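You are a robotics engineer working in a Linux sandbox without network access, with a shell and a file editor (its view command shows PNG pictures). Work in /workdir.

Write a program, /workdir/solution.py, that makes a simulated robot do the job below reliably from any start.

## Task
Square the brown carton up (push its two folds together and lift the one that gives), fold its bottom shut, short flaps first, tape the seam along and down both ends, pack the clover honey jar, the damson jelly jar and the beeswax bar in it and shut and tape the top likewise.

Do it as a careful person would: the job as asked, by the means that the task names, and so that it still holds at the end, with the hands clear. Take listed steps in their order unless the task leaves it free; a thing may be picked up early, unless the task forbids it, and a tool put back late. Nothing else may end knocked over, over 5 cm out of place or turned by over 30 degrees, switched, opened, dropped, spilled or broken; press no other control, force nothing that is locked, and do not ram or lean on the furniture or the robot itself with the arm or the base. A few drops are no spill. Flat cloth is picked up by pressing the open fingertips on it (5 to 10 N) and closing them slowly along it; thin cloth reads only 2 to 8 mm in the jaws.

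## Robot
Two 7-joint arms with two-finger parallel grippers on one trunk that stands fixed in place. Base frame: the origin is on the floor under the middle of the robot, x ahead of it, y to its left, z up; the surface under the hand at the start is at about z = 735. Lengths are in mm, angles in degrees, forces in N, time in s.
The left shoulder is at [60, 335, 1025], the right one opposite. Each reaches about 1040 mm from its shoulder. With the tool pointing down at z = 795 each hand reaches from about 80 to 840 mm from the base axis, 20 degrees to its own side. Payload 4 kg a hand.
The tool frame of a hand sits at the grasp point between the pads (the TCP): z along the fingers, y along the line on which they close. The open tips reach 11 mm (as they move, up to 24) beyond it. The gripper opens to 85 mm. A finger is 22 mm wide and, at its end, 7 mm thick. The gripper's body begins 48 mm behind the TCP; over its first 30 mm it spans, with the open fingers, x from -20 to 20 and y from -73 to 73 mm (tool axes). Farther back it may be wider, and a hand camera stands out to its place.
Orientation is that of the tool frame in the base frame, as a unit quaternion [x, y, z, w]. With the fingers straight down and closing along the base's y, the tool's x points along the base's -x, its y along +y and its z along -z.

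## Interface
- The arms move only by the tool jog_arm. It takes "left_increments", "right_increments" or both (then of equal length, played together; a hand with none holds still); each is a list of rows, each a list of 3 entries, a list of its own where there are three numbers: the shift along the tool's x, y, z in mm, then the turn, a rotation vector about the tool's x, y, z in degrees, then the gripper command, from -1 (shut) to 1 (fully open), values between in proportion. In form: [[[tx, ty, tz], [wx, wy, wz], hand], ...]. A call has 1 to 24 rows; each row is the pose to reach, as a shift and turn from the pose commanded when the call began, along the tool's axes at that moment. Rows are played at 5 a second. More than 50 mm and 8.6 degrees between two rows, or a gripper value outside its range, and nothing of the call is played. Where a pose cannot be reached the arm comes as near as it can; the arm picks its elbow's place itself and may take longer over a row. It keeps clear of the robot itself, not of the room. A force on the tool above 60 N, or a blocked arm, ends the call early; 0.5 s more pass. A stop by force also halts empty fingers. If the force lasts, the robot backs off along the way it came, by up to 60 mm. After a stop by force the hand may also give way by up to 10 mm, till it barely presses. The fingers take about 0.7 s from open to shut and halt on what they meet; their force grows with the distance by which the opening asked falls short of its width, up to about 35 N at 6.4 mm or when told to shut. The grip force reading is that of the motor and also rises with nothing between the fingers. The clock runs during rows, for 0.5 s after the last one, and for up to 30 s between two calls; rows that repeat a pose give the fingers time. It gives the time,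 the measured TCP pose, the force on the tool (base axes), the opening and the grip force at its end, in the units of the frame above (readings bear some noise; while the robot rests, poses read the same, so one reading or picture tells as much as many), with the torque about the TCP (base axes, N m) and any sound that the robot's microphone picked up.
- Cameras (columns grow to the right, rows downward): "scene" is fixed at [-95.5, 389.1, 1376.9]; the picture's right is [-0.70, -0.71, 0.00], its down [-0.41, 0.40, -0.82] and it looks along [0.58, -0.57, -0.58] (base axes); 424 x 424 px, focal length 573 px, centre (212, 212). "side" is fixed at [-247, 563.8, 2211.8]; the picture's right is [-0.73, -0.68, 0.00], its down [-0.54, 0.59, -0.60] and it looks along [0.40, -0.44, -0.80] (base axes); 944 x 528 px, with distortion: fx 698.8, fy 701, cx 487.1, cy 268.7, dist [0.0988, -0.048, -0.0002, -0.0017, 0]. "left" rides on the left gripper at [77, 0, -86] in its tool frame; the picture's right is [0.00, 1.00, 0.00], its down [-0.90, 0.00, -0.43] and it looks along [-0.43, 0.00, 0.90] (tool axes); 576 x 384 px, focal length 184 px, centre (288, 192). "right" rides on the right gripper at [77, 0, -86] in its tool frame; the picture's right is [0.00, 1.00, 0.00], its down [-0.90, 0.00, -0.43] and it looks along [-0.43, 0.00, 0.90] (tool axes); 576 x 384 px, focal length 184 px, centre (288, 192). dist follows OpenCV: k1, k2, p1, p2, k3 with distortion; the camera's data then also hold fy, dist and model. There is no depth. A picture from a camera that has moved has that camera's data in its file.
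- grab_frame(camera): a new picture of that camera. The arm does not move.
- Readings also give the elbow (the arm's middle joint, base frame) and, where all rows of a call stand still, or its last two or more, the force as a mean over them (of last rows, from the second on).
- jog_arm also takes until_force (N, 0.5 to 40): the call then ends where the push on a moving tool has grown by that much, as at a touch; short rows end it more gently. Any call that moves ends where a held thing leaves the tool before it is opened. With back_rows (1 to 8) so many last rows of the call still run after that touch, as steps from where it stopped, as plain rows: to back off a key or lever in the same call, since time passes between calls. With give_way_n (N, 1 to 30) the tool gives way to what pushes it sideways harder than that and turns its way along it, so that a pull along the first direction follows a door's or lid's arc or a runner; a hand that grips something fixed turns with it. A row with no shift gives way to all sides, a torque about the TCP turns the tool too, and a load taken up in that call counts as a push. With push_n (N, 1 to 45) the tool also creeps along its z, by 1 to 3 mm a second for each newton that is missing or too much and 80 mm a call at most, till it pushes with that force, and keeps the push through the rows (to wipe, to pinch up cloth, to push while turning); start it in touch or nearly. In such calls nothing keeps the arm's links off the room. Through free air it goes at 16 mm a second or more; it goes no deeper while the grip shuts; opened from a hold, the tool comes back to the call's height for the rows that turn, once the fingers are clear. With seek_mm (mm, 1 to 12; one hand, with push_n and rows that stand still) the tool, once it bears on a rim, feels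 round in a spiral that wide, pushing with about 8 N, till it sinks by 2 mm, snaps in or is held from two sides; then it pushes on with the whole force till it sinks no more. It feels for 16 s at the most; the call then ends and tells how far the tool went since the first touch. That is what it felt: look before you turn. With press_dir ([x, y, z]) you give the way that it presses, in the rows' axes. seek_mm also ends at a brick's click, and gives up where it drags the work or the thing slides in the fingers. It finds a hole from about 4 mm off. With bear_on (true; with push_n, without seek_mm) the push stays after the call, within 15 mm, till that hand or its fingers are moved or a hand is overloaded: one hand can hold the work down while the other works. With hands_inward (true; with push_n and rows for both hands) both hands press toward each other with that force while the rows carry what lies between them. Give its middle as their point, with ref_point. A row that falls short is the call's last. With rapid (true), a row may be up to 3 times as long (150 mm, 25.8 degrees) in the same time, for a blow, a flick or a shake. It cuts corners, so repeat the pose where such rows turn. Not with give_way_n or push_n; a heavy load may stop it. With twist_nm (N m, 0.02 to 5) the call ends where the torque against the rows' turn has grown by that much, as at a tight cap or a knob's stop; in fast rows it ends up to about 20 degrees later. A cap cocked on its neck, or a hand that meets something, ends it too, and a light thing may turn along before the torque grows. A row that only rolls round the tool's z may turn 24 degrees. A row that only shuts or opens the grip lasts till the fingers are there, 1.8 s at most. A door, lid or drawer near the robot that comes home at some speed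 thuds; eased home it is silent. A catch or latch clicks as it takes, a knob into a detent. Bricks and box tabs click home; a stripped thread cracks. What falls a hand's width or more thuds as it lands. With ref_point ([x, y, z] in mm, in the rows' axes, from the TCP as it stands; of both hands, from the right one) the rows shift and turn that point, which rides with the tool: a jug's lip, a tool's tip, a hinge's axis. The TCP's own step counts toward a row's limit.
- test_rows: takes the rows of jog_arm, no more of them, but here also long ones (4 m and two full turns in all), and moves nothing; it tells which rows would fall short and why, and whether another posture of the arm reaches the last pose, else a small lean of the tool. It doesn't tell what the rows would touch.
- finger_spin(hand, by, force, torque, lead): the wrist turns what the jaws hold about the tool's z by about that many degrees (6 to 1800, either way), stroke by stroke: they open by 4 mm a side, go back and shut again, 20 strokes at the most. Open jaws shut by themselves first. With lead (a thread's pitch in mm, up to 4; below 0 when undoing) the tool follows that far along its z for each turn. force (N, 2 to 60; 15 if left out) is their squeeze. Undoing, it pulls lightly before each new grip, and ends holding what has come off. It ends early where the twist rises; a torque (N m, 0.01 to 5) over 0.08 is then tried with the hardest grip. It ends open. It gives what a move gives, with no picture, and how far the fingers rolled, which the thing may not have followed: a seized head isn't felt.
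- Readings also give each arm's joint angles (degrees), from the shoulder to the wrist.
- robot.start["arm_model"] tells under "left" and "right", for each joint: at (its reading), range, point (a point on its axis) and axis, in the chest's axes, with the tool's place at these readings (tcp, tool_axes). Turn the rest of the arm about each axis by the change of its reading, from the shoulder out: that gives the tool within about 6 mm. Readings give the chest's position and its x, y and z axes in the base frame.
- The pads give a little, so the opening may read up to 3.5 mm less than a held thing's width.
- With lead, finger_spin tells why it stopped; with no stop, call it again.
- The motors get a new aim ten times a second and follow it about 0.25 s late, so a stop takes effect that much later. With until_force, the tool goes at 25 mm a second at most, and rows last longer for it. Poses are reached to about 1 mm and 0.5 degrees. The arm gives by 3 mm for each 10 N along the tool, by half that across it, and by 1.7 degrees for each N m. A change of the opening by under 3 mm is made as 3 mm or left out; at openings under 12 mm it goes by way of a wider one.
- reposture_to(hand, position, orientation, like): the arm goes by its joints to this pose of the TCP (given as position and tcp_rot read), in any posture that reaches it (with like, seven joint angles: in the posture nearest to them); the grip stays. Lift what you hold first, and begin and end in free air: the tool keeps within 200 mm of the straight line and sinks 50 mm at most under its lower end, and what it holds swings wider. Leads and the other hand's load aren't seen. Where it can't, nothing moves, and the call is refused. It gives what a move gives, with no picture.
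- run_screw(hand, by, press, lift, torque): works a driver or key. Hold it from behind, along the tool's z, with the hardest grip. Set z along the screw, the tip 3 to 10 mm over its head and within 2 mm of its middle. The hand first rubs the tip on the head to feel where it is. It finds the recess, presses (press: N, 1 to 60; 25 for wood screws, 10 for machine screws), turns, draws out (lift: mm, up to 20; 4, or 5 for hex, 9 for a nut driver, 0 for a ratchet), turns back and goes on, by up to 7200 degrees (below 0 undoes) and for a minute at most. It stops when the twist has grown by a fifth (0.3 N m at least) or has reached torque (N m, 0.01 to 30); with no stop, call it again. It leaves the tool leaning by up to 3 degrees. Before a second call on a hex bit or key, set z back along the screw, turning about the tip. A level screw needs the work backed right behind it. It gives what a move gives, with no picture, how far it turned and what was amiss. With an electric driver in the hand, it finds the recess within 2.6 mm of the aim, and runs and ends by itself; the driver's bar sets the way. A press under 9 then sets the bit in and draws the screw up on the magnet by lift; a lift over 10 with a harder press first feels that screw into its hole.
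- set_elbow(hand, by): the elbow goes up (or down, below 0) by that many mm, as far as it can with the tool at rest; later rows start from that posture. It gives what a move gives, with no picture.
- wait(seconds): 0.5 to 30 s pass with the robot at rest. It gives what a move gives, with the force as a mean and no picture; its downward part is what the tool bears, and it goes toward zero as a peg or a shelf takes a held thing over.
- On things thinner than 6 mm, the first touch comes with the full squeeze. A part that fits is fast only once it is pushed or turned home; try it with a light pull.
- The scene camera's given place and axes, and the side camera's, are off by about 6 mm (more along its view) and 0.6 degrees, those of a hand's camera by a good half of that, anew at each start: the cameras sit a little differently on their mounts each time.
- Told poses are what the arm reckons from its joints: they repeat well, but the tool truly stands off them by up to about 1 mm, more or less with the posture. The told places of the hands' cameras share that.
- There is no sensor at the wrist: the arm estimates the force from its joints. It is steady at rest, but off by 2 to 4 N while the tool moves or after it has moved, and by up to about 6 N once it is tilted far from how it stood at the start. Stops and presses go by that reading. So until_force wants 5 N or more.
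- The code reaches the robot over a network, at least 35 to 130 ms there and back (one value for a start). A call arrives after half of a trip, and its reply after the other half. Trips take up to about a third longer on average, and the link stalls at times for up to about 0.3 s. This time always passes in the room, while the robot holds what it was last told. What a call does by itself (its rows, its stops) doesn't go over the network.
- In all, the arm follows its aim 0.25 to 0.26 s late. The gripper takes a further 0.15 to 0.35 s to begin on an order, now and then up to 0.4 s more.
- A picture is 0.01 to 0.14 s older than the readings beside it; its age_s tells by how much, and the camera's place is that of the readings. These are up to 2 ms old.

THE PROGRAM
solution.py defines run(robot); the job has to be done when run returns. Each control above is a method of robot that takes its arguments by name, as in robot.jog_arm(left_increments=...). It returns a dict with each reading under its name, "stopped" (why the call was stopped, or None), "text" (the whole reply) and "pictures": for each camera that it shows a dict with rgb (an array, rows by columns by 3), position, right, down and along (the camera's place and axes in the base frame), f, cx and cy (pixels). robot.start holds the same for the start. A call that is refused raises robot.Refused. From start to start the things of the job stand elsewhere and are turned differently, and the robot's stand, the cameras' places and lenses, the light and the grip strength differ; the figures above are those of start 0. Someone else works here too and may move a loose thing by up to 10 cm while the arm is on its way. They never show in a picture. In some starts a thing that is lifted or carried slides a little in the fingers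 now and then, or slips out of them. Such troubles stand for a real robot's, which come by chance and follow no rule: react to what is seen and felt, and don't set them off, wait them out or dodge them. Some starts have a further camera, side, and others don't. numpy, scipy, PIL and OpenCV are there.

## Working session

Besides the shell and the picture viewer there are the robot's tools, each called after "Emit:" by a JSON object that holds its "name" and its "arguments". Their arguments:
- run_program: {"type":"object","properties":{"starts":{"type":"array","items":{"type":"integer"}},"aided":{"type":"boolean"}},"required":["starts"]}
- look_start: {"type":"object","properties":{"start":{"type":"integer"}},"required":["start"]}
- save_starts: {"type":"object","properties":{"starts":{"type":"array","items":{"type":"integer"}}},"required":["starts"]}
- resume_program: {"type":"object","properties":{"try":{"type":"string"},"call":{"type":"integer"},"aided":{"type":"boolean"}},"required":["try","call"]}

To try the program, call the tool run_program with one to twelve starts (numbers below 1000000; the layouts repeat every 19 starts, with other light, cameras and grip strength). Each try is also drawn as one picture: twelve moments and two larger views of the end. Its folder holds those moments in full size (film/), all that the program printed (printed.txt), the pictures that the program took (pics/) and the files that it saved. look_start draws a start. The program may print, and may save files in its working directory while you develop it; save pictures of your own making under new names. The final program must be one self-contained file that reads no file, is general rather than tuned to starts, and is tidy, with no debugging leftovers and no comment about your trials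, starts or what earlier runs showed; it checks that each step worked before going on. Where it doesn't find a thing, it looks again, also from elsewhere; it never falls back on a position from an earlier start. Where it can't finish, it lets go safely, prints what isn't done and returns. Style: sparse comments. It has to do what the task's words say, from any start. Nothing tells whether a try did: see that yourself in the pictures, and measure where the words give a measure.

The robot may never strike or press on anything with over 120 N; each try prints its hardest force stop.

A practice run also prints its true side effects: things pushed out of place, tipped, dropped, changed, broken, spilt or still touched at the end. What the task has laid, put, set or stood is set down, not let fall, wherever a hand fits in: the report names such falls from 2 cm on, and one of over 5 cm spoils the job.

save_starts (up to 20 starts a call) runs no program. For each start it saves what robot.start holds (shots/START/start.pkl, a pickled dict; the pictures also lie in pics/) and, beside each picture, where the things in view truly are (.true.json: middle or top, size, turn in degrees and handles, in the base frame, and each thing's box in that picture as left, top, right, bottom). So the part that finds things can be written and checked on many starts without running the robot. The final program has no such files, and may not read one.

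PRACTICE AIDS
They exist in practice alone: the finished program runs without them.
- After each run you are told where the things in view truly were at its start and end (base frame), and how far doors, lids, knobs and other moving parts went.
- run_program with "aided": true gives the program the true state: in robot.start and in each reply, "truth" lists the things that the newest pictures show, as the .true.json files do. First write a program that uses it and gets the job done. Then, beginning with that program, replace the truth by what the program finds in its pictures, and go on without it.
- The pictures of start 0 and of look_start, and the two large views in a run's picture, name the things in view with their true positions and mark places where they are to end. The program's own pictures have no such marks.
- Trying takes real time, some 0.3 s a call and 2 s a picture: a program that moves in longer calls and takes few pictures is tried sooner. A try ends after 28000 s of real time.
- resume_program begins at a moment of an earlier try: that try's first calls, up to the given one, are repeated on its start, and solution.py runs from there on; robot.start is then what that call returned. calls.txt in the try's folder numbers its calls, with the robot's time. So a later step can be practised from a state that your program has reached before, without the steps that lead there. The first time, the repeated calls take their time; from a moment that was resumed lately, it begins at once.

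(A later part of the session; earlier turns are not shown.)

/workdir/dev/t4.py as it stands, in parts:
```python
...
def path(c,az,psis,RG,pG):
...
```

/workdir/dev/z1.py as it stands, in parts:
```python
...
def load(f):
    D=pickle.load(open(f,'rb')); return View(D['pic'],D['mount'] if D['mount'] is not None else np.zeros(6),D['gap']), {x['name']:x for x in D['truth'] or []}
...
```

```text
truly, parts that move: brown carton back wall turns from 90 (shut) to 0 (open) degrees: 178 at the start, 45.8 to 178 on the way, 91.5 at the end; brown carton left wall turns from 90 (shut) to 0 (open) degrees: 2 at the start, 2 to 134.2 on the way, 88.5 at the end; brown carton front bottom flap turns from 90 (shut) to 0 (open) degrees: 0 at the start, 0 to 90.3 on the way, 90 at the end; brown carton back bottom flap turns from 90 (shut) to 0 (open) degrees: 0 at the start, 0 to 90.3 on the way, 90 at the end; brown carton left bottom flap turns from 90 (shut) to 0 (open) degrees: 0 at the start, 0 to 149.7 on the way, 89.7 at the end; brown carton front top flap turns from 90 (shut) to 0 (open) degrees: 0 at the start, 0 to 91.2 on the way, 90.3 at the end; brown carton back top flap turns from 90 (shut) to 0 (open) degrees: 0 at the start, 0 to 90.3 on the way, 90.3 at the end; brown carton left top flap turns from 90 (shut) to 0 (open) degrees: 0 at the start, 0 to 111.6 on the way, 90 at the end
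Done.

start 211: the program ran to its end; ended at 1188 s after 565 calls; force stops 0; side effects: none; picture: runs/075_start211/film.png
truly, at the start (base frame, mm): brown carton middle [393.0, -129.0, 737.0], turned -93.0 degrees; clover honey jar middle [236.0, -46.0, 768.0], turned 11.0 degrees; brown carton inside top [348.0, -126.0, 813.0], turned -93.0 degrees; damson jelly jar middle [311.0, 73.0, 768.0], turned 42.0 degrees; beeswax bar middle [601.0, 133.0, 747.0], turned 35.0 degrees; brown carton right top flap middle [467.0, -319.0, 739.0], turned to -0.0 degrees (shut 90.0, open 0.0); brown carton back top flap middle [473.0, -284.0, 746.0], turned to 0.0 degrees (shut 90.0, open 0.0); brown carton right wall middle [382.0, -314.0, 739.0], turned to 2.0 degrees (shut 90.0, open 0.0); brown carton back wall middle [384.0, -279.0, 746.0], turned to 178.0 degrees (shut 90.0, open 0.0); carton leaflet middle [691.0, -204.0, 868.0], turned -105.0 degrees; red tape gun middle [493.0, -567.0, 764.0], turned 4.0 degrees; brown carton right bottom flap middle [297.0, -309.0, 739.0], turned to -0.0 degrees (shut 90.0, open 0.0); brown carton back bottom flap middle [295.0, -274.0, 746.0], turned to 0.0 degrees (shut 90.0, open 0.0); brown carton front top flap middle [481.0, -134.0, 737.0], turned to 0.0 degrees (shut 90.0, open 0.0); brown carton left top flap middle [479.0, -99.0, 743.0], turned to 0.0 degrees (shut 90.0, open 0.0); brown carton left wall middle [395.0, -94.0, 743.0], turned to 2.0 degrees (shut 90.0, open 0.0)
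truly, at the end (base frame, mm): brown carton middle [482.0, -174.0, 787.0], turned -67.0 degrees; clover honey jar middle [382.0, -138.0, 775.0], turned 19.0 degrees; brown carton inside top [411.0, -204.0, 743.0], turned -67.0 degrees; beeswax bar middle [411.0, -208.0, 754.0], turned 113.0 degrees; brown carton right top flap middle [439.0, -275.0, 834.0], turned to 90.0 degrees (shut 90.0, open 0.0); red tape gun middle [493.0, -567.0, 764.0], turned 4.0 degrees; brown carton right wall middle [455.0, -310.0, 787.0], turned to 87.5 degrees (shut 90.0, open 0.0); brown carton back top flap middle [378.0, -225.0, 838.0], turned to 90.3 degrees (shut 90.0, open 0.0); brown carton front top flap middle [446.0, -189.0, 838.0], turned to 90.3 degrees (shut 90.0, open 0.0); brown carton left top flap middle [385.0, -138.0, 834.0], turned to 90.0 degrees (shut 90.0, open 0.0); brown carton left wall middle [369.0, -104.0, 787.0], turned to 87.5 degrees (shut 90.0, open 0.0); brown carton right bottom flap middle [439.0, -275.0, 740.0], turned to 89.7 degrees (shut 90.0, open 0.0); brown carton back wall middle [342.0, -239.0, 787.0], turned to 92.5 degrees (shut 90.0, open 0.0); brown carton back bottom flap middle [378.0, -225.0, 737.0], turned to 90.0 degrees (shut 90.0, open 0.0); carton leaflet middle [693.0, -203.0, 868.0], turned -105.0 degrees; brown carton left bottom flap middle [385.0, -138.0, 740.0], turned to 89.7 degrees (shut 90.0, open 0.0)
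truly, parts that move: brown carton right top flap turns from 90 (shut) to 0 (open) degrees: -0 at the start, -0 to 110.4 on the way, 90 at the end; brown carton back top flap turns from 90 (shut) to 0 (open) degrees: 0 at the start, -0.4 to 90.3 on the way, 90.3 at the end; brown carton right wall turns from 90 (shut) to 0 (open) degrees: 2 at the start, 2 to 132.2 on the way, 87.5 at the end; brown carton back wall turns from 90 (shut) to 0 (open) degrees: 178 at the start, 47.8 to 178 on the way, 92.5 at the end; brown carton right bottom flap turns from 90 (shut) to 0 (open) degrees: -0 at the start, -0.3 to 149.1 on the way, 89.7 at the end; brown carton back bottom flap turns from 90 (shut) to 0 (open) degrees: 0 at the start, 0 to 90.5 on the way, 90 at the end; brown carton front top flap turns from 90 (shut) to 0 (open) degrees: 0 at the start, -3.8 to 90.9 on the way, 90.3 at the end; brown carton left top flap turns from 90 (shut) to 0 (open) degrees: 0 at the start, 0 to 110.8 on the way, 90 at the end
Trouble at "tape the bottom": stopped in row 9 (right hand): the held thing left the tool; the commanded pose is now the measured one
Done.
```

```bash
cd /workdir/dev; cat tapes.py; python tapes.py 075
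```

```text
import sys, glob, json, os, numpy as np, cv2
rows = []
for d in sorted(sum((glob.glob(f'/workdir/runs/{a}*') for a in sys.argv[1:]), [])):
    fs = sorted(f for f in glob.glob(d + '/pics/*.json') if not os.path.basename(f).startswith('000'))
    J = [json.load(open(f)) for f in fs]
    got = {}
    for i, (f, j) in enumerate(zip(fs, J)):
        p = j['position']
        if f.endswith('left.json') and i + 1 < len(fs) and fs[i + 1].endswith('right.json') and J[i + 1]['position'][1] < -380 and -60 < p[1] < 50 and 280 < p[0] < 420 and abs(J[i + 1]['position'][2] - p[2]) < 4:
            got['bottom' if p[2] > 1075 else 'top'] = i, p[2] - 196
    tiles = []
    for k in ('bottom', 'top'):
        for s in (0, 1):
            if k not in got: tiles.append(np.zeros((200, 200, 3), np.uint8)); continue
            i, z = got[k]; j = J[i + s]; im = cv2.imread(fs[i + s][:-4] + 'png')
            side = 1 - 2 * s
            c = np.array([445 - side * 75 * np.sin(np.radians(23)), -204 + side * 75 * np.cos(np.radians(23)), z - 25]) - j['position']
            u = int(j['cx'] + j['f'] * c @ j['right'] / (c @ j['along'])); v = int(j['cy'] + j['f'] * c @ j['down'] / (c @ j['along']))
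            im = cv2.copyMakeBorder(im, 100, 100, 100, 100, 0)
            t = cv2.resize(im[v + 100 - 85:v + 100 + 85, u + 100 - 85:u + 100 + 85], (200, 200), interpolation=cv2.INTER_CUBIC)
            cv2.putText(t, d.split('start')[-1] + ' ' + k[0] + 'LR'[s], (2, 14), 0, .5, (0, 255, 255), 1)
            tiles.append(t)
    rows.append(np.hstack(tiles))
if len(rows) % 2: rows.append(rows[0] * 0)
cv2.imwrite('/workdir/v/a.png', np.vstack([np.hstack(rows[i:i + 2]) for i in range(0, len(rows), 2)]))
```

View /workdir/v/a.png

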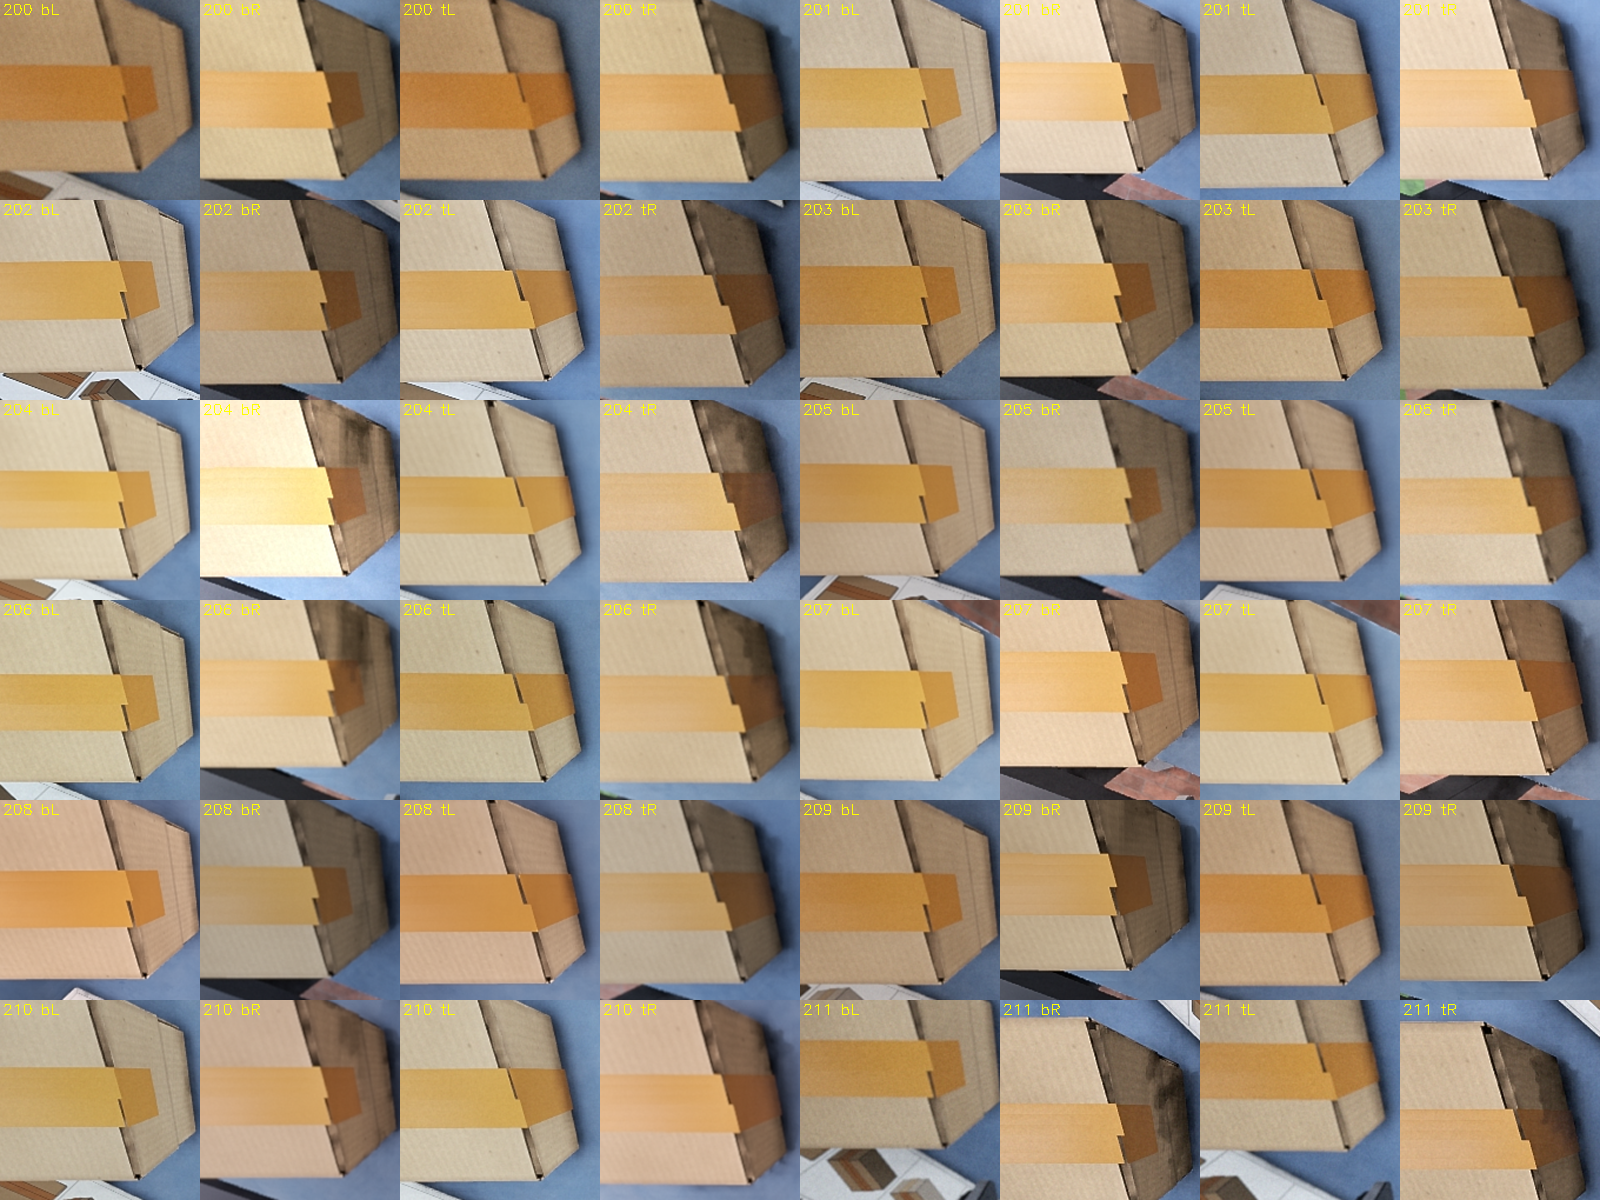

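```bash
cd /workdir/dev; cat > packs.py <<'E'
import sys, glob, json, os, numpy as np, cv2
tiles = []
for d in sorted(sum((glob.glob(f'/workdir/runs/{a}*') for a in sys.argv[1:]), [])):
    fs = sorted(f for f in glob.glob(d + '/pics/*right.json') if not os.path.basename(f).startswith('000'))
    J = [json.load(open(f)) for f in fs]
    ks = [i for i, j in enumerate(J) if abs(j['position'][2] - (787.5 + 125.5 + 170 + 86)) < 5 and abs(j['position'][1] + 200) < 70]
    if not ks: tiles.append(np.zeros((260, 260, 3), np.uint8)); continue
    j = J[ks[-1]]; im = cv2.imread(fs[ks[-1]][:-4] + 'png')
    c = np.array([j['position'][0] - 20, j['position'][1] - 10, 800]) - j['position']
    u = int(j['cx'] + j['f'] * c @ j['right'] / (c @ j['along'])); v = int(j['cy'] + j['f'] * c @ j['down'] / (c @ j['along']))
    im = cv2.copyMakeBorder(im, 100, 100, 100, 100, 0)
    t = cv2.resize(im[v + 100 - 90:v + 100 + 90, u + 100 - 90:u + 100 + 90], (260, 260), interpolation=cv2.INTER_CUBIC)
    cv2.putText(t, d.split('start')[-1], (2, 14), 0, .5, (0, 255, 255), 1); tiles.append(t)
while len(tiles) % 6: tiles.append(tiles[0] * 0)
cv2.imwrite('/workdir/v/b.png', np.vstack([np.hstack(tiles[i:i + 6]) for i in range(0, len(tiles), 6)]))
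E
python packs.py 075
python - <<'E'
import glob, json, os, numpy as np, cv2
d='/workdir/runs/075_start206'
fs = sorted(f for f in glob.glob(d + '/pics/*.json') if not os.path.basename(f).startswith('000'))
J = [json.load(open(f)) for f in fs]
ims=[]
for i,(f,j) in enumerate(zip(fs,J)):
    p=j['position']
    if f.endswith('left.json') and i + 1 < len(fs) and fs[i + 1].endswith('right.json') and J[i + 1]['position'][1] < -380 and -60 < p[1] < 50 and 280 < p[0] < 420 and abs(J[i + 1]['position'][2] - p[2]) < 4 and p[2]>1075:
        print(f); ims.append(np.hstack([cv2.imread(fs[i+s][:-4]+'png') for s in (0,1)]))
cv2.imwrite('/workdir/v/c.png', np.vstack(ims))
E
```

```text
/workdir/runs/075_start206/pics/272_left.json
/workdir/runs/075_start206/pics/295_left.json
/workdir/runs/075_start206/pics/370_left.json
```

View /workdir/v/b.png

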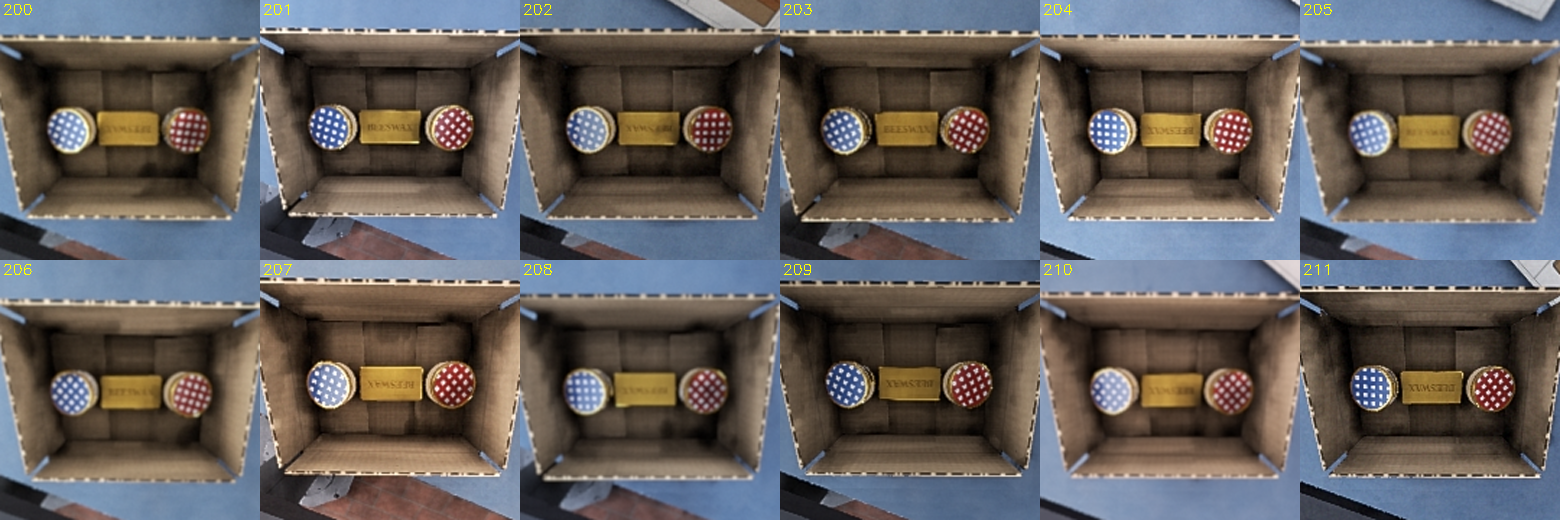

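View /workdir/v/c.png

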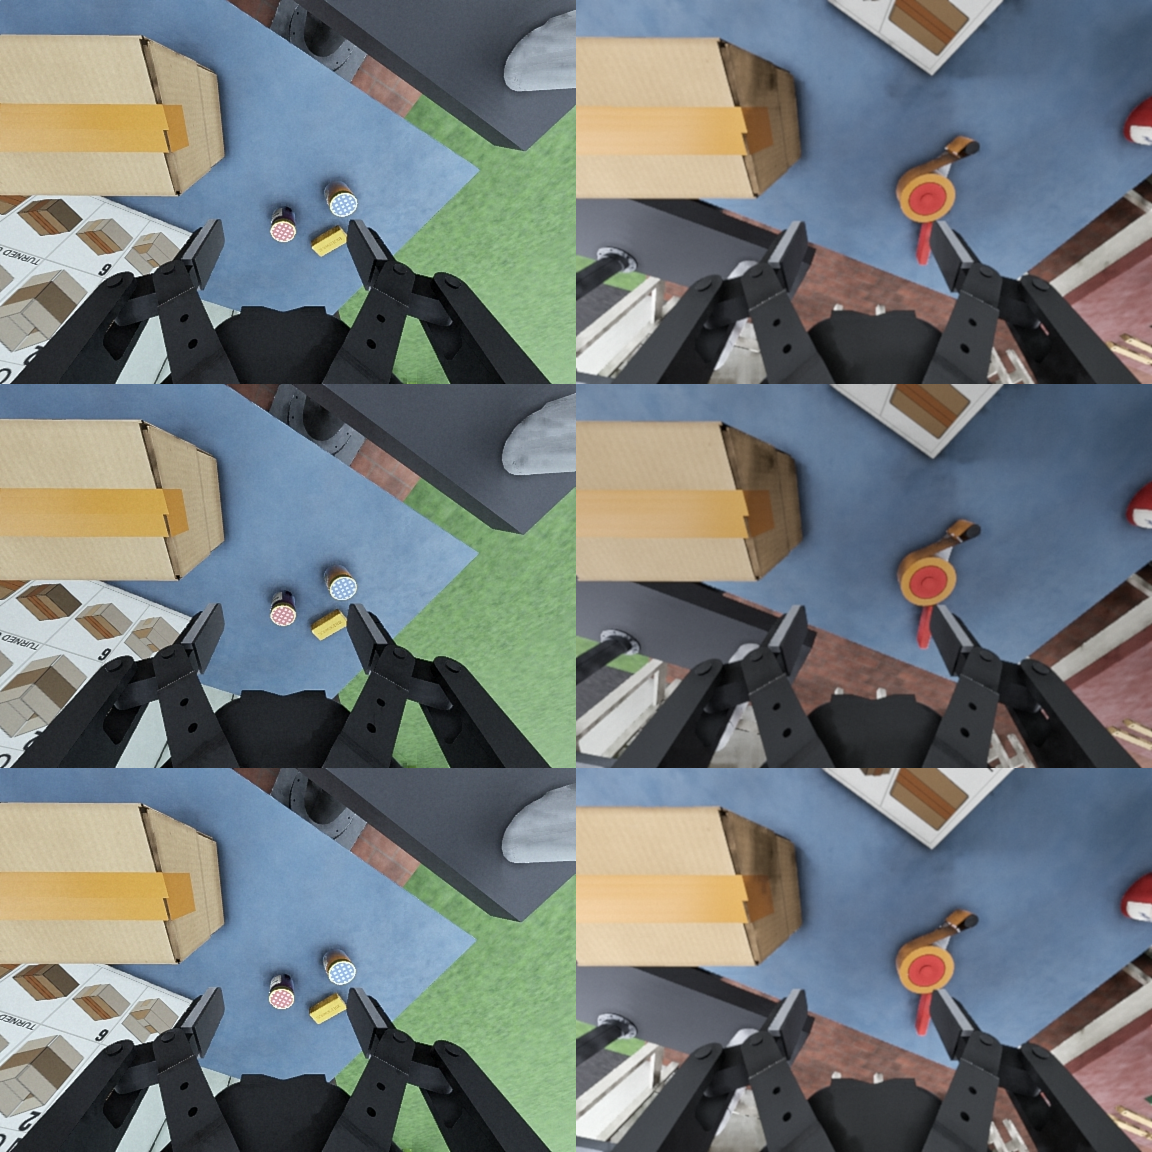

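View /workdir/runs/075_start211/film.png

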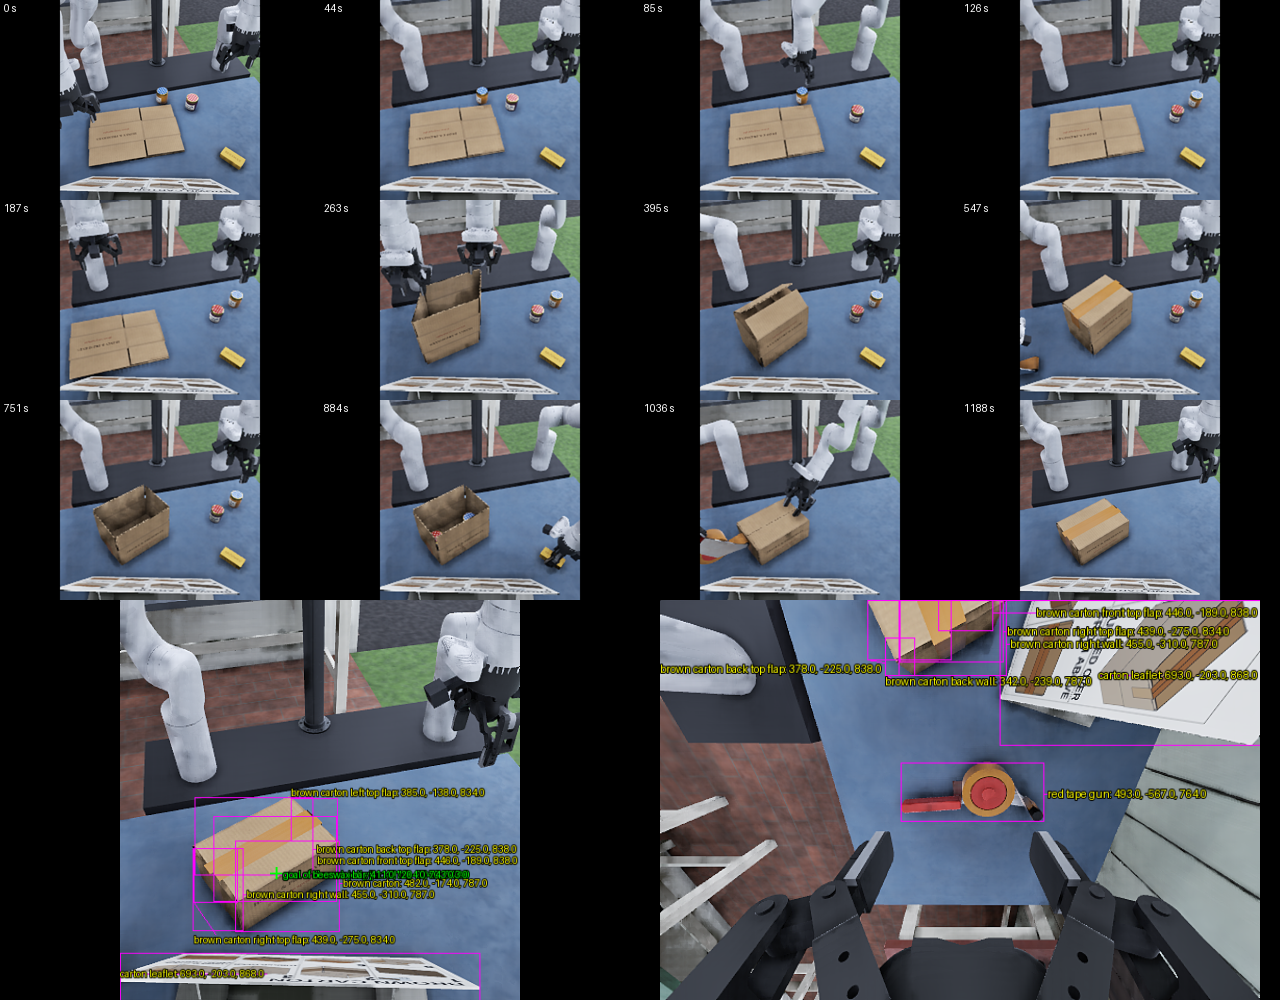

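```bash
cd /workdir; ls v | head -50; ls shots | head -30; python - <<'E'
import glob, json, numpy as np, cv2
best=[]
for f in glob.glob('/workdir/shots/*/pics/*.true.json')+glob.glob('/workdir/shots/*/*.true.json'):
    T=json.load(open(f))
    T=T if isinstance(T,list) else T.get('things',[])
    for t in T:
        if t.get('name')=='carton leaflet':
            b=[v for k,v in t.items() if 'box' in k]
            if b: b=b[0]; best.append(((b[2]-b[0])*(b[3]-b[1]),f,b))
for b in sorted(best)[::-1][:12]: print(b)
E
```

```text
a.png
all_right.png
all_scene.png
b.png
c.png
layouts.png
0
1
10
11
12
13
14
15
16
17
18
2
3
4
5
6
7
8
9
(131404, '/workdir/shots/8/pics/000_side.true.json', [79, 183, 443, 544])
(108875, '/workdir/shots/3/pics/000_side.true.json', [507, 90, 832, 425])
(99520, '/workdir/shots/12/pics/000_side.true.json', [146, -5, 457, 315])
(90906, '/workdir/shots/9/pics/000_side.true.json', [127, 3, 405, 330])
(89072, '/workdir/shots/10/pics/000_side.true.json', [563, 38, 856, 342])
(84405, '/workdir/shots/15/pics/000_side.true.json', [189, 28, 444, 359])
(83925, '/workdir/shots/6/pics/000_side.true.json', [87, 321, 460, 546])
(74730, '/workdir/shots/16/pics/000_side.true.json', [482, 276, 764, 541])
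(59558, '/workdir/shots/13/pics/000_side.true.json', [347, 345, 654, 539])
(59340, '/workdir/shots/14/pics/000_right.true.json', [300, 169, 576, 384])
(58710, '/workdir/shots/15/pics/000_left.true.json', [0, 178, 285, 384])
(55670, '/workdir/shots/15/pics/000_right.true.json', [283, 192, 576, 382])
```

```bash
cd /workdir; python - <<'E'
import glob, json, numpy as np, cv2
tiles=[]
for s,cam in ((8,'side'),(3,'side')):
    f=f'/workdir/shots/{s}/pics/000_{cam}'
    j=json.load(open(f+'.json')); T=json.load(open(f+'.true.json')); T=T if isinstance(T,list) else T['things']
    t=[t for t in T if t['name']=='carton leaflet'][0]
    b=[v for k,v in t.items() if 'box' in k][0]
    im=cv2.imread(f+'.png'); c=im[max(0,b[1]):b[3],max(0,b[0]):b[2]]
    tiles.append(cv2.resize(c,(800,800),interpolation=cv2.INTER_CUBIC))
cv2.imwrite('v/c.png',np.hstack(tiles))
E
```

```text
(no output)
```

View /workdir/v/c.png

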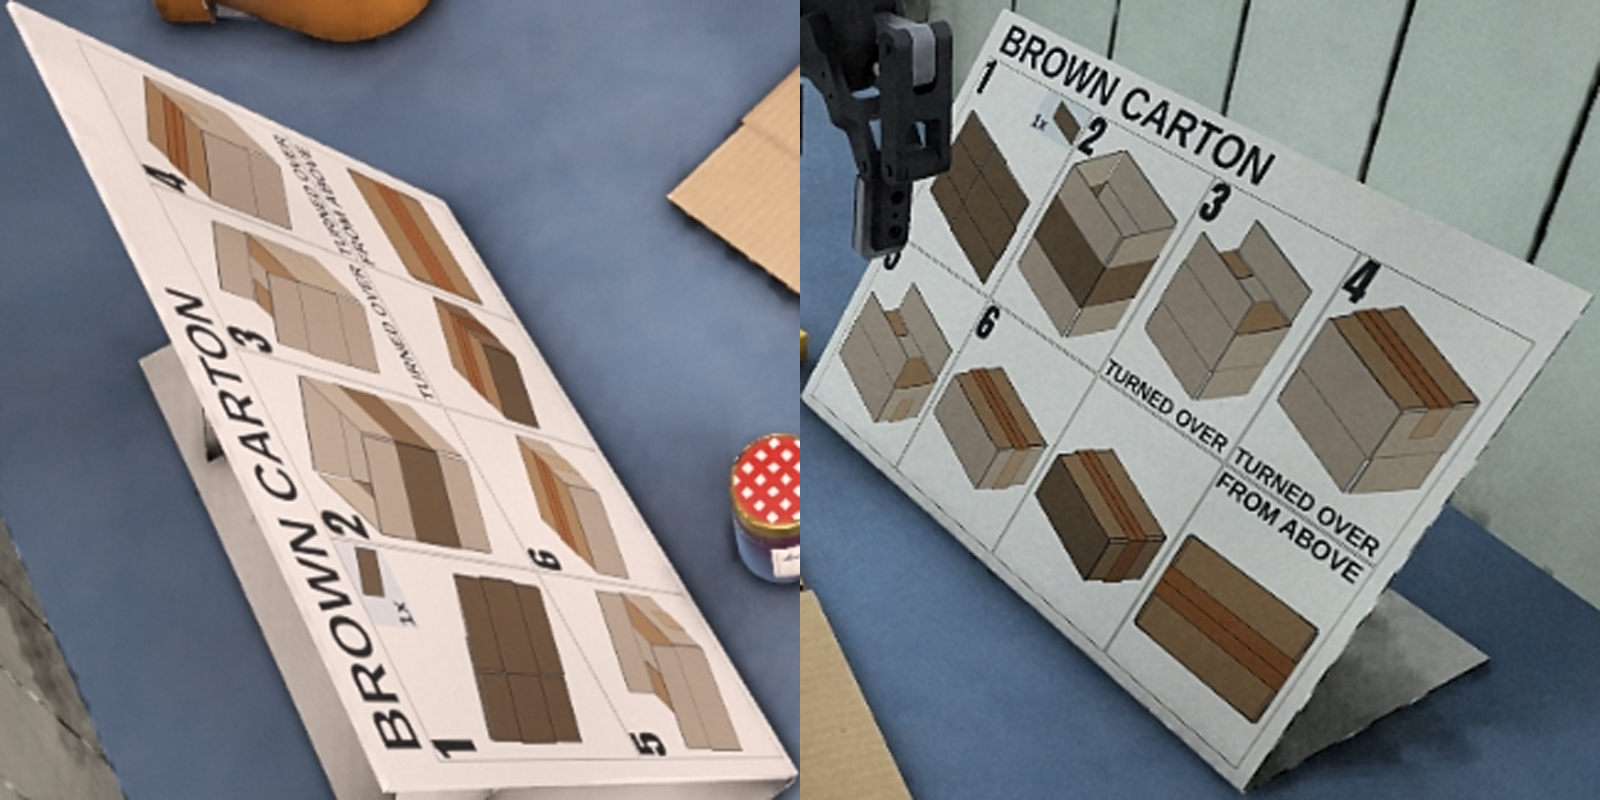

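Emit:
{"name": "run_program", "arguments": {"starts": [212,213,214,215,216,217,218,219,220,221,222,223]}}

```text
start 212: the program ran to its end; ended at 966 s after 475 calls; force stops 0; side effects: none; picture: runs/076_start212/film.png
truly, at the start (base frame, mm): brown carton middle [399.0, -126.0, 737.0], turned -100.0 degrees; clover honey jar middle [320.0, 67.0, 768.0], turned -147.0 degrees; brown carton inside top [355.0, -117.0, 813.0], turned -100.0 degrees; damson jelly jar middle [464.0, 112.0, 768.0], turned -32.0 degrees; beeswax bar middle [608.0, 82.0, 747.0], turned 107.0 degrees; brown carton back wall middle [372.0, -273.0, 746.0], turned to 178.0 degrees (shut 90.0, open 0.0); brown carton left wall middle [405.0, -91.0, 743.0], turned to 2.0 degrees (shut 90.0, open 0.0); brown carton back top flap middle [459.0, -289.0, 746.0], turned to 0.0 degrees (shut 90.0, open 0.0); brown carton front top flap middle [486.0, -142.0, 737.0], turned to 0.0 degrees (shut 90.0, open 0.0); brown carton left top flap middle [489.0, -106.0, 743.0], turned to 0.0 degrees (shut 90.0, open 0.0); brown carton right wall middle [366.0, -308.0, 739.0], turned to 2.0 degrees (shut 90.0, open 0.0); brown carton back bottom flap middle [285.0, -257.0, 746.0], turned to 0.0 degrees (shut 90.0, open 0.0); brown carton right top flap middle [449.0, -323.0, 739.0], turned to -0.0 degrees (shut 90.0, open 0.0); brown carton front bottom flap middle [312.0, -109.0, 737.0], turned to 0.0 degrees (shut 90.0, open 0.0); brown carton left bottom flap middle [322.0, -76.0, 743.0], turned to 0.0 degrees (shut 90.0, open 0.0); brown carton right bottom flap middle [282.0, -292.0, 739.0], turned to -0.0 degrees (shut 90.0, open 0.0)
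truly, at the end (base frame, mm): brown carton middle [516.0, -172.0, 787.0], turned -67.0 degrees; clover honey jar middle [415.0, -134.0, 775.0], turned -139.0 degrees; brown carton inside top [446.0, -202.0, 743.0], turned -67.0 degrees; damson jelly jar middle [476.0, -278.0, 775.0], turned -25.0 degrees; beeswax bar middle [445.0, -206.0, 754.0], turned 113.0 degrees; brown carton right top flap middle [475.0, -274.0, 834.0], turned to 90.0 degrees (shut 90.0, open 0.0); red tape gun middle [549.0, -517.0, 764.0], turned 2.0 degrees; brown carton right wall middle [491.0, -308.0, 787.0], turned to 87.5 degrees (shut 90.0, open 0.0); brown carton back top flap middle [413.0, -224.0, 838.0], turned to 90.3 degrees (shut 90.0, open 0.0); brown carton left top flap middle [420.0, -137.0, 834.0], turned to 90.0 degrees (shut 90.0, open 0.0); brown carton front top flap middle [481.0, -187.0, 838.0], turned to 90.3 degrees (shut 90.0, open 0.0); brown carton left wall middle [403.0, -103.0, 787.0], turned to 87.5 degrees (shut 90.0, open 0.0); brown carton back wall middle [378.0, -239.0, 787.0], turned to 92.5 degrees (shut 90.0, open 0.0); brown carton right bottom flap middle [475.0, -274.0, 740.0], turned to 89.7 degrees (shut 90.0, open 0.0); brown carton back bottom flap middle [413.0, -224.0, 737.0], turned to 90.0 degrees (shut 90.0, open 0.0); brown carton left bottom flap middle [420.0, -137.0, 740.0], turned to 89.7 degrees (shut 90.0, open 0.0)
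truly, parts that move: brown carton back wall turns from 90 (shut) to 0 (open) degrees: 178 at the start, 48.6 to 178 on the way, 92.5 at the end; brown carton left wall turns from 90 (shut) to 0 (open) degrees: 2 at the start, 2 to 131.4 on the way, 87.5 at the end; brown carton back top flap turns from 90 (shut) to 0 (open) degrees: 0 at the start, -0.1 to 90.3 on the way, 90.3 at the end; brown carton front top flap turns from 90 (shut) to 0 (open) degrees: 0 at the start, 0 to 90.9 on the way, 90.3 at the end; brown carton left top flap turns from 90 (shut) to 0 (open) degrees: 0 at the start, 0 to 111.6 on the way, 90 at the end; brown carton right wall turns from 90 (shut) to 0 (open) degrees: 2 at the start, 2 to 131.4 on the way, 87.5 at the end; brown carton back bottom flap turns from 90 (shut) to 0 (open) degrees: 0 at the start, -1.5 to 90.4 on the way, 90 at the end; brown carton right top flap turns from 90 (shut) to 0 (open) degrees: -0 at the start, -0 to 111 on the way, 90 at the end
Done.

start 213: the program ran to its end; ended at 1001 s after 499 calls; force stops 0; side effects: none; picture: runs/076_start213/film.png
truly, at the start (base frame, mm): brown carton middle [368.0, -175.0, 737.0], turned -92.0 degrees; clover honey jar middle [254.0, 26.0, 768.0], turned -52.0 degrees; brown carton inside top [324.0, -174.0, 813.0], turned -92.0 degrees; damson jelly jar middle [498.0, 52.0, 768.0], turned -81.0 degrees; beeswax bar middle [360.0, 75.0, 747.0], turned 131.0 degrees; brown carton back top flap middle [452.0, -328.0, 746.0], turned to 0.0 degrees (shut 90.0, open 0.0); brown carton right top flap middle [447.0, -363.0, 739.0], turned to -0.0 degrees (shut 90.0, open 0.0); brown carton front top flap middle [457.0, -179.0, 737.0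], turned to 0.0 degrees (shut 90.0, open 0.0); brown carton back wall middle [363.0, -325.0, 746.0], turned to 178.0 degrees (shut 90.0, open 0.0); brown carton left top flap middle [454.0, -143.0, 743.0], turned to 0.0 degrees (shut 90.0, open 0.0); carton leaflet middle [711.0, -269.0, 868.0], turned -88.0 degrees; brown carton right wall middle [362.0, -361.0, 739.0], turned to 2.0 degrees (shut 90.0, open 0.0); brown carton left wall middle [370.0, -140.0, 743.0], turned to 2.0 degrees (shut 90.0, open 0.0); brown carton back bottom flap middle [274.0, -322.0, 746.0], turned to 0.0 degrees (shut 90.0, open 0.0); brown carton right bottom flap middle [277.0, -357.0, 739.0], turned to -0.0 degrees (shut 90.0, open 0.0); brown carton front bottom flap middle [280.0, -172.0, 737.0], turned to 0.0 degrees (shut 90.0, open 0.0)
truly, at the end (base frame, mm): brown carton middle [515.0, -174.0, 787.0], turned -67.0 degrees; clover honey jar middle [416.0, -133.0, 775.0], turned -40.0 degrees; brown carton inside top [445.0, -204.0, 743.0], turned -67.0 degrees; damson jelly jar middle [480.0, -275.0, 775.0], turned -72.0 degrees; beeswax bar middle [447.0, -205.0, 754.0], turned 114.0 degrees; brown carton right top flap middle [474.0, -274.0, 834.0], turned to 90.0 degrees (shut 90.0, open 0.0); brown carton right wall middle [490.0, -309.0, 787.0], turned to 88.3 degrees (shut 90.0, open 0.0); red tape gun middle [394.0, -580.0, 764.0], turned 23.0 degrees; brown carton back top flap middle [411.0, -223.0, 838.0], turned to 90.2 degrees (shut 90.0, open 0.0); brown carton left top flap middle [417.0, -138.0, 834.0], turned to 90.0 degrees (shut 90.0, open 0.0); brown carton front top flap middle [480.0, -189.0, 838.0], turned to 90.3 degrees (shut 90.0, open 0.0); brown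 carton left wall middle [401.0, -104.0, 787.0], turned to 88.3 degrees (shut 90.0, open 0.0); brown carton back wall middle [376.0, -239.0, 787.0], turned to 91.7 degrees (shut 90.0, open 0.0); brown carton right bottom flap middle [474.0, -274.0, 740.0], turned to 89.7 degrees (shut 90.0, open 0.0); carton leaflet middle [711.0, -269.0, 868.0], turned -88.0 degrees; brown carton back bottom flap middle [411.0, -223.0, 737.0], turned to 90.0 degrees (shut 90.0, open 0.0)
truly, parts that move: brown carton back top flap turns from 90 (shut) to 0 (open) degrees: 0 at the start, -0.3 to 90.3 on the way, 90.2 at the end; brown carton right top flap turns from 90 (shut) to 0 (open) degrees: -0 at the start, -0 to 111.2 on the way, 90 at the end; brown carton front top flap turns from 90 (shut) to 0 (open) degrees: 0 at the start, -0.1 to 91.1 on the way, 90.3 at the end; brown carton back wall turns from 90 (shut) to 0 (open) degrees: 178 at the start, 46 to 178 on the way, 91.7 at the end; brown carton left top flap turns from 90 (shut) to 0 (open) degrees: 0 at the start, 0 to 111.8 on the way, 90 at the end; brown carton right wall turns from 90 (shut) to 0 (open) degrees: 2 at the start, 2 to 134 on the way, 88.3 at the end; brown carton left wall turns from 90 (shut) to 0 (open) degrees: 2 at the start, 2 to 134 on the way, 88.3 at the end; brown carton back bottom flap turns from 90 (shut) to 0 (open) degrees: 0 at the start, 0 to 90.3 on the way, 90 at the end
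Done.

start 214: the program ran to its end; ended at 928 s after 458 calls; force stops 0; side effects: none; picture: runs/076_start214/film.png
truly, at the start (base frame, mm): brown carton middle [497.0, -128.0, 737.0], turned -84.0 degrees; clover honey jar middle [581.0, 99.0, 768.0], turned -84.0 degrees; brown carton inside top [453.0, -133.0, 813.0], turned -84.0 degrees; damson jelly jar middle [664.0, 55.0, 768.0], turned 117.0 degrees; beeswax bar middle [481.0, 190.0, 747.0], turned 5.0 degrees; brown carton back bottom flap middle [425.0, -287.0, 746.0], turned to 0.0 degrees (shut 90.0, open 0.0); brown carton back wall middle [514.0, -277.0, 746.0], turned to 178.0 degrees (shut 90.0, open 0.0); brown carton right bottom flap middle [433.0, -321.0, 739.0], turned to -0.0 degrees (shut 90.0, open 0.0); brown carton right wall middle [518.0, -312.0, 739.0], turned to 2.0 degrees (shut 90.0, open 0.0); brown carton left top flap middle [578.0, -84.0, 743.0], turned to 0.0 degrees (shut 90.0, open 0.0); brown carton left wall middle [494.0, -93.0, 743.0], turned to 2.0 degrees (shut 90.0, open 0.0); brown carton back top flap middle [602.0, -267.0, 746.0], turned to 0.0 degrees (shut 90.0, open 0.0); brown carton right top flap middle [602.0, -303.0, 739.0], turned to -0.0 degrees (shut 90.0, open 0.0); brown carton left bottom flap middle [409.0, -102.0, 743.0], turned to 0.0 degrees (shut 90.0, open 0.0); brown carton front bottom flap middle [409.0, -138.0, 737.0], turned to 0.0 degrees (shut 90.0, open 0.0); brown carton front top flap middle [586.0, -118.0, 737.0], turned to 0.0 degrees (shut 90.0, open 0.0)
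truly, at the end (base frame, mm): brown carton middle [527.0, -174.0, 787.0], turned -67.0 degrees; clover honey jar middle [427.0, -135.0, 775.0], turned -93.0 degrees; brown carton inside top [457.0, -205.0, 743.0], turned -67.0 degrees; damson jelly jar middle [489.0, -277.0, 775.0], turned 125.0 degrees; beeswax bar middle [457.0, -207.0, 754.0], turned -66.0 degrees; brown carton right top flap middle [486.0, -275.0, 834.0], turned to 90.0 degrees (shut 90.0, open 0.0); red tape gun middle [519.0, -519.0, 764.0], turned -3.0 degrees; brown carton right wall middle [502.0, -310.0, 787.0], turned to 88.0 degrees (shut 90.0, open 0.0); brown carton back top flap middle [423.0, -224.0, 838.0], turned to 90.3 degrees (shut 90.0, open 0.0); brown carton left top flap middle [430.0, -139.0, 834.0], turned to 90.0 degrees (shut 90.0, open 0.0); brown carton front top flap middle [492.0, -189.0, 838.0], turned to 90.3 degrees (shut 90.0, open 0.0); brown carton left wall middle [414.0, -104.0, 787.0], turned to 88.0 degrees (shut 90.0, open 0.0); brown carton back wall middle [388.0, -240.0, 787.0], turned to 92.0 degrees (shut 90.0, open 0.0); brown carton back bottom flap middle [423.0, -224.0, 737.0], turned to 90.0 degrees (shut 90.0, open 0.0); brown carton left bottom flap middle [430.0, -139.0, 740.0], turned to 89.7 degrees (shut 90.0, open 0.0); brown carton front bottom flap middle [492.0, -189.0, 737.0], turned to 90.0 degrees (shut 90.0, open 0.0)
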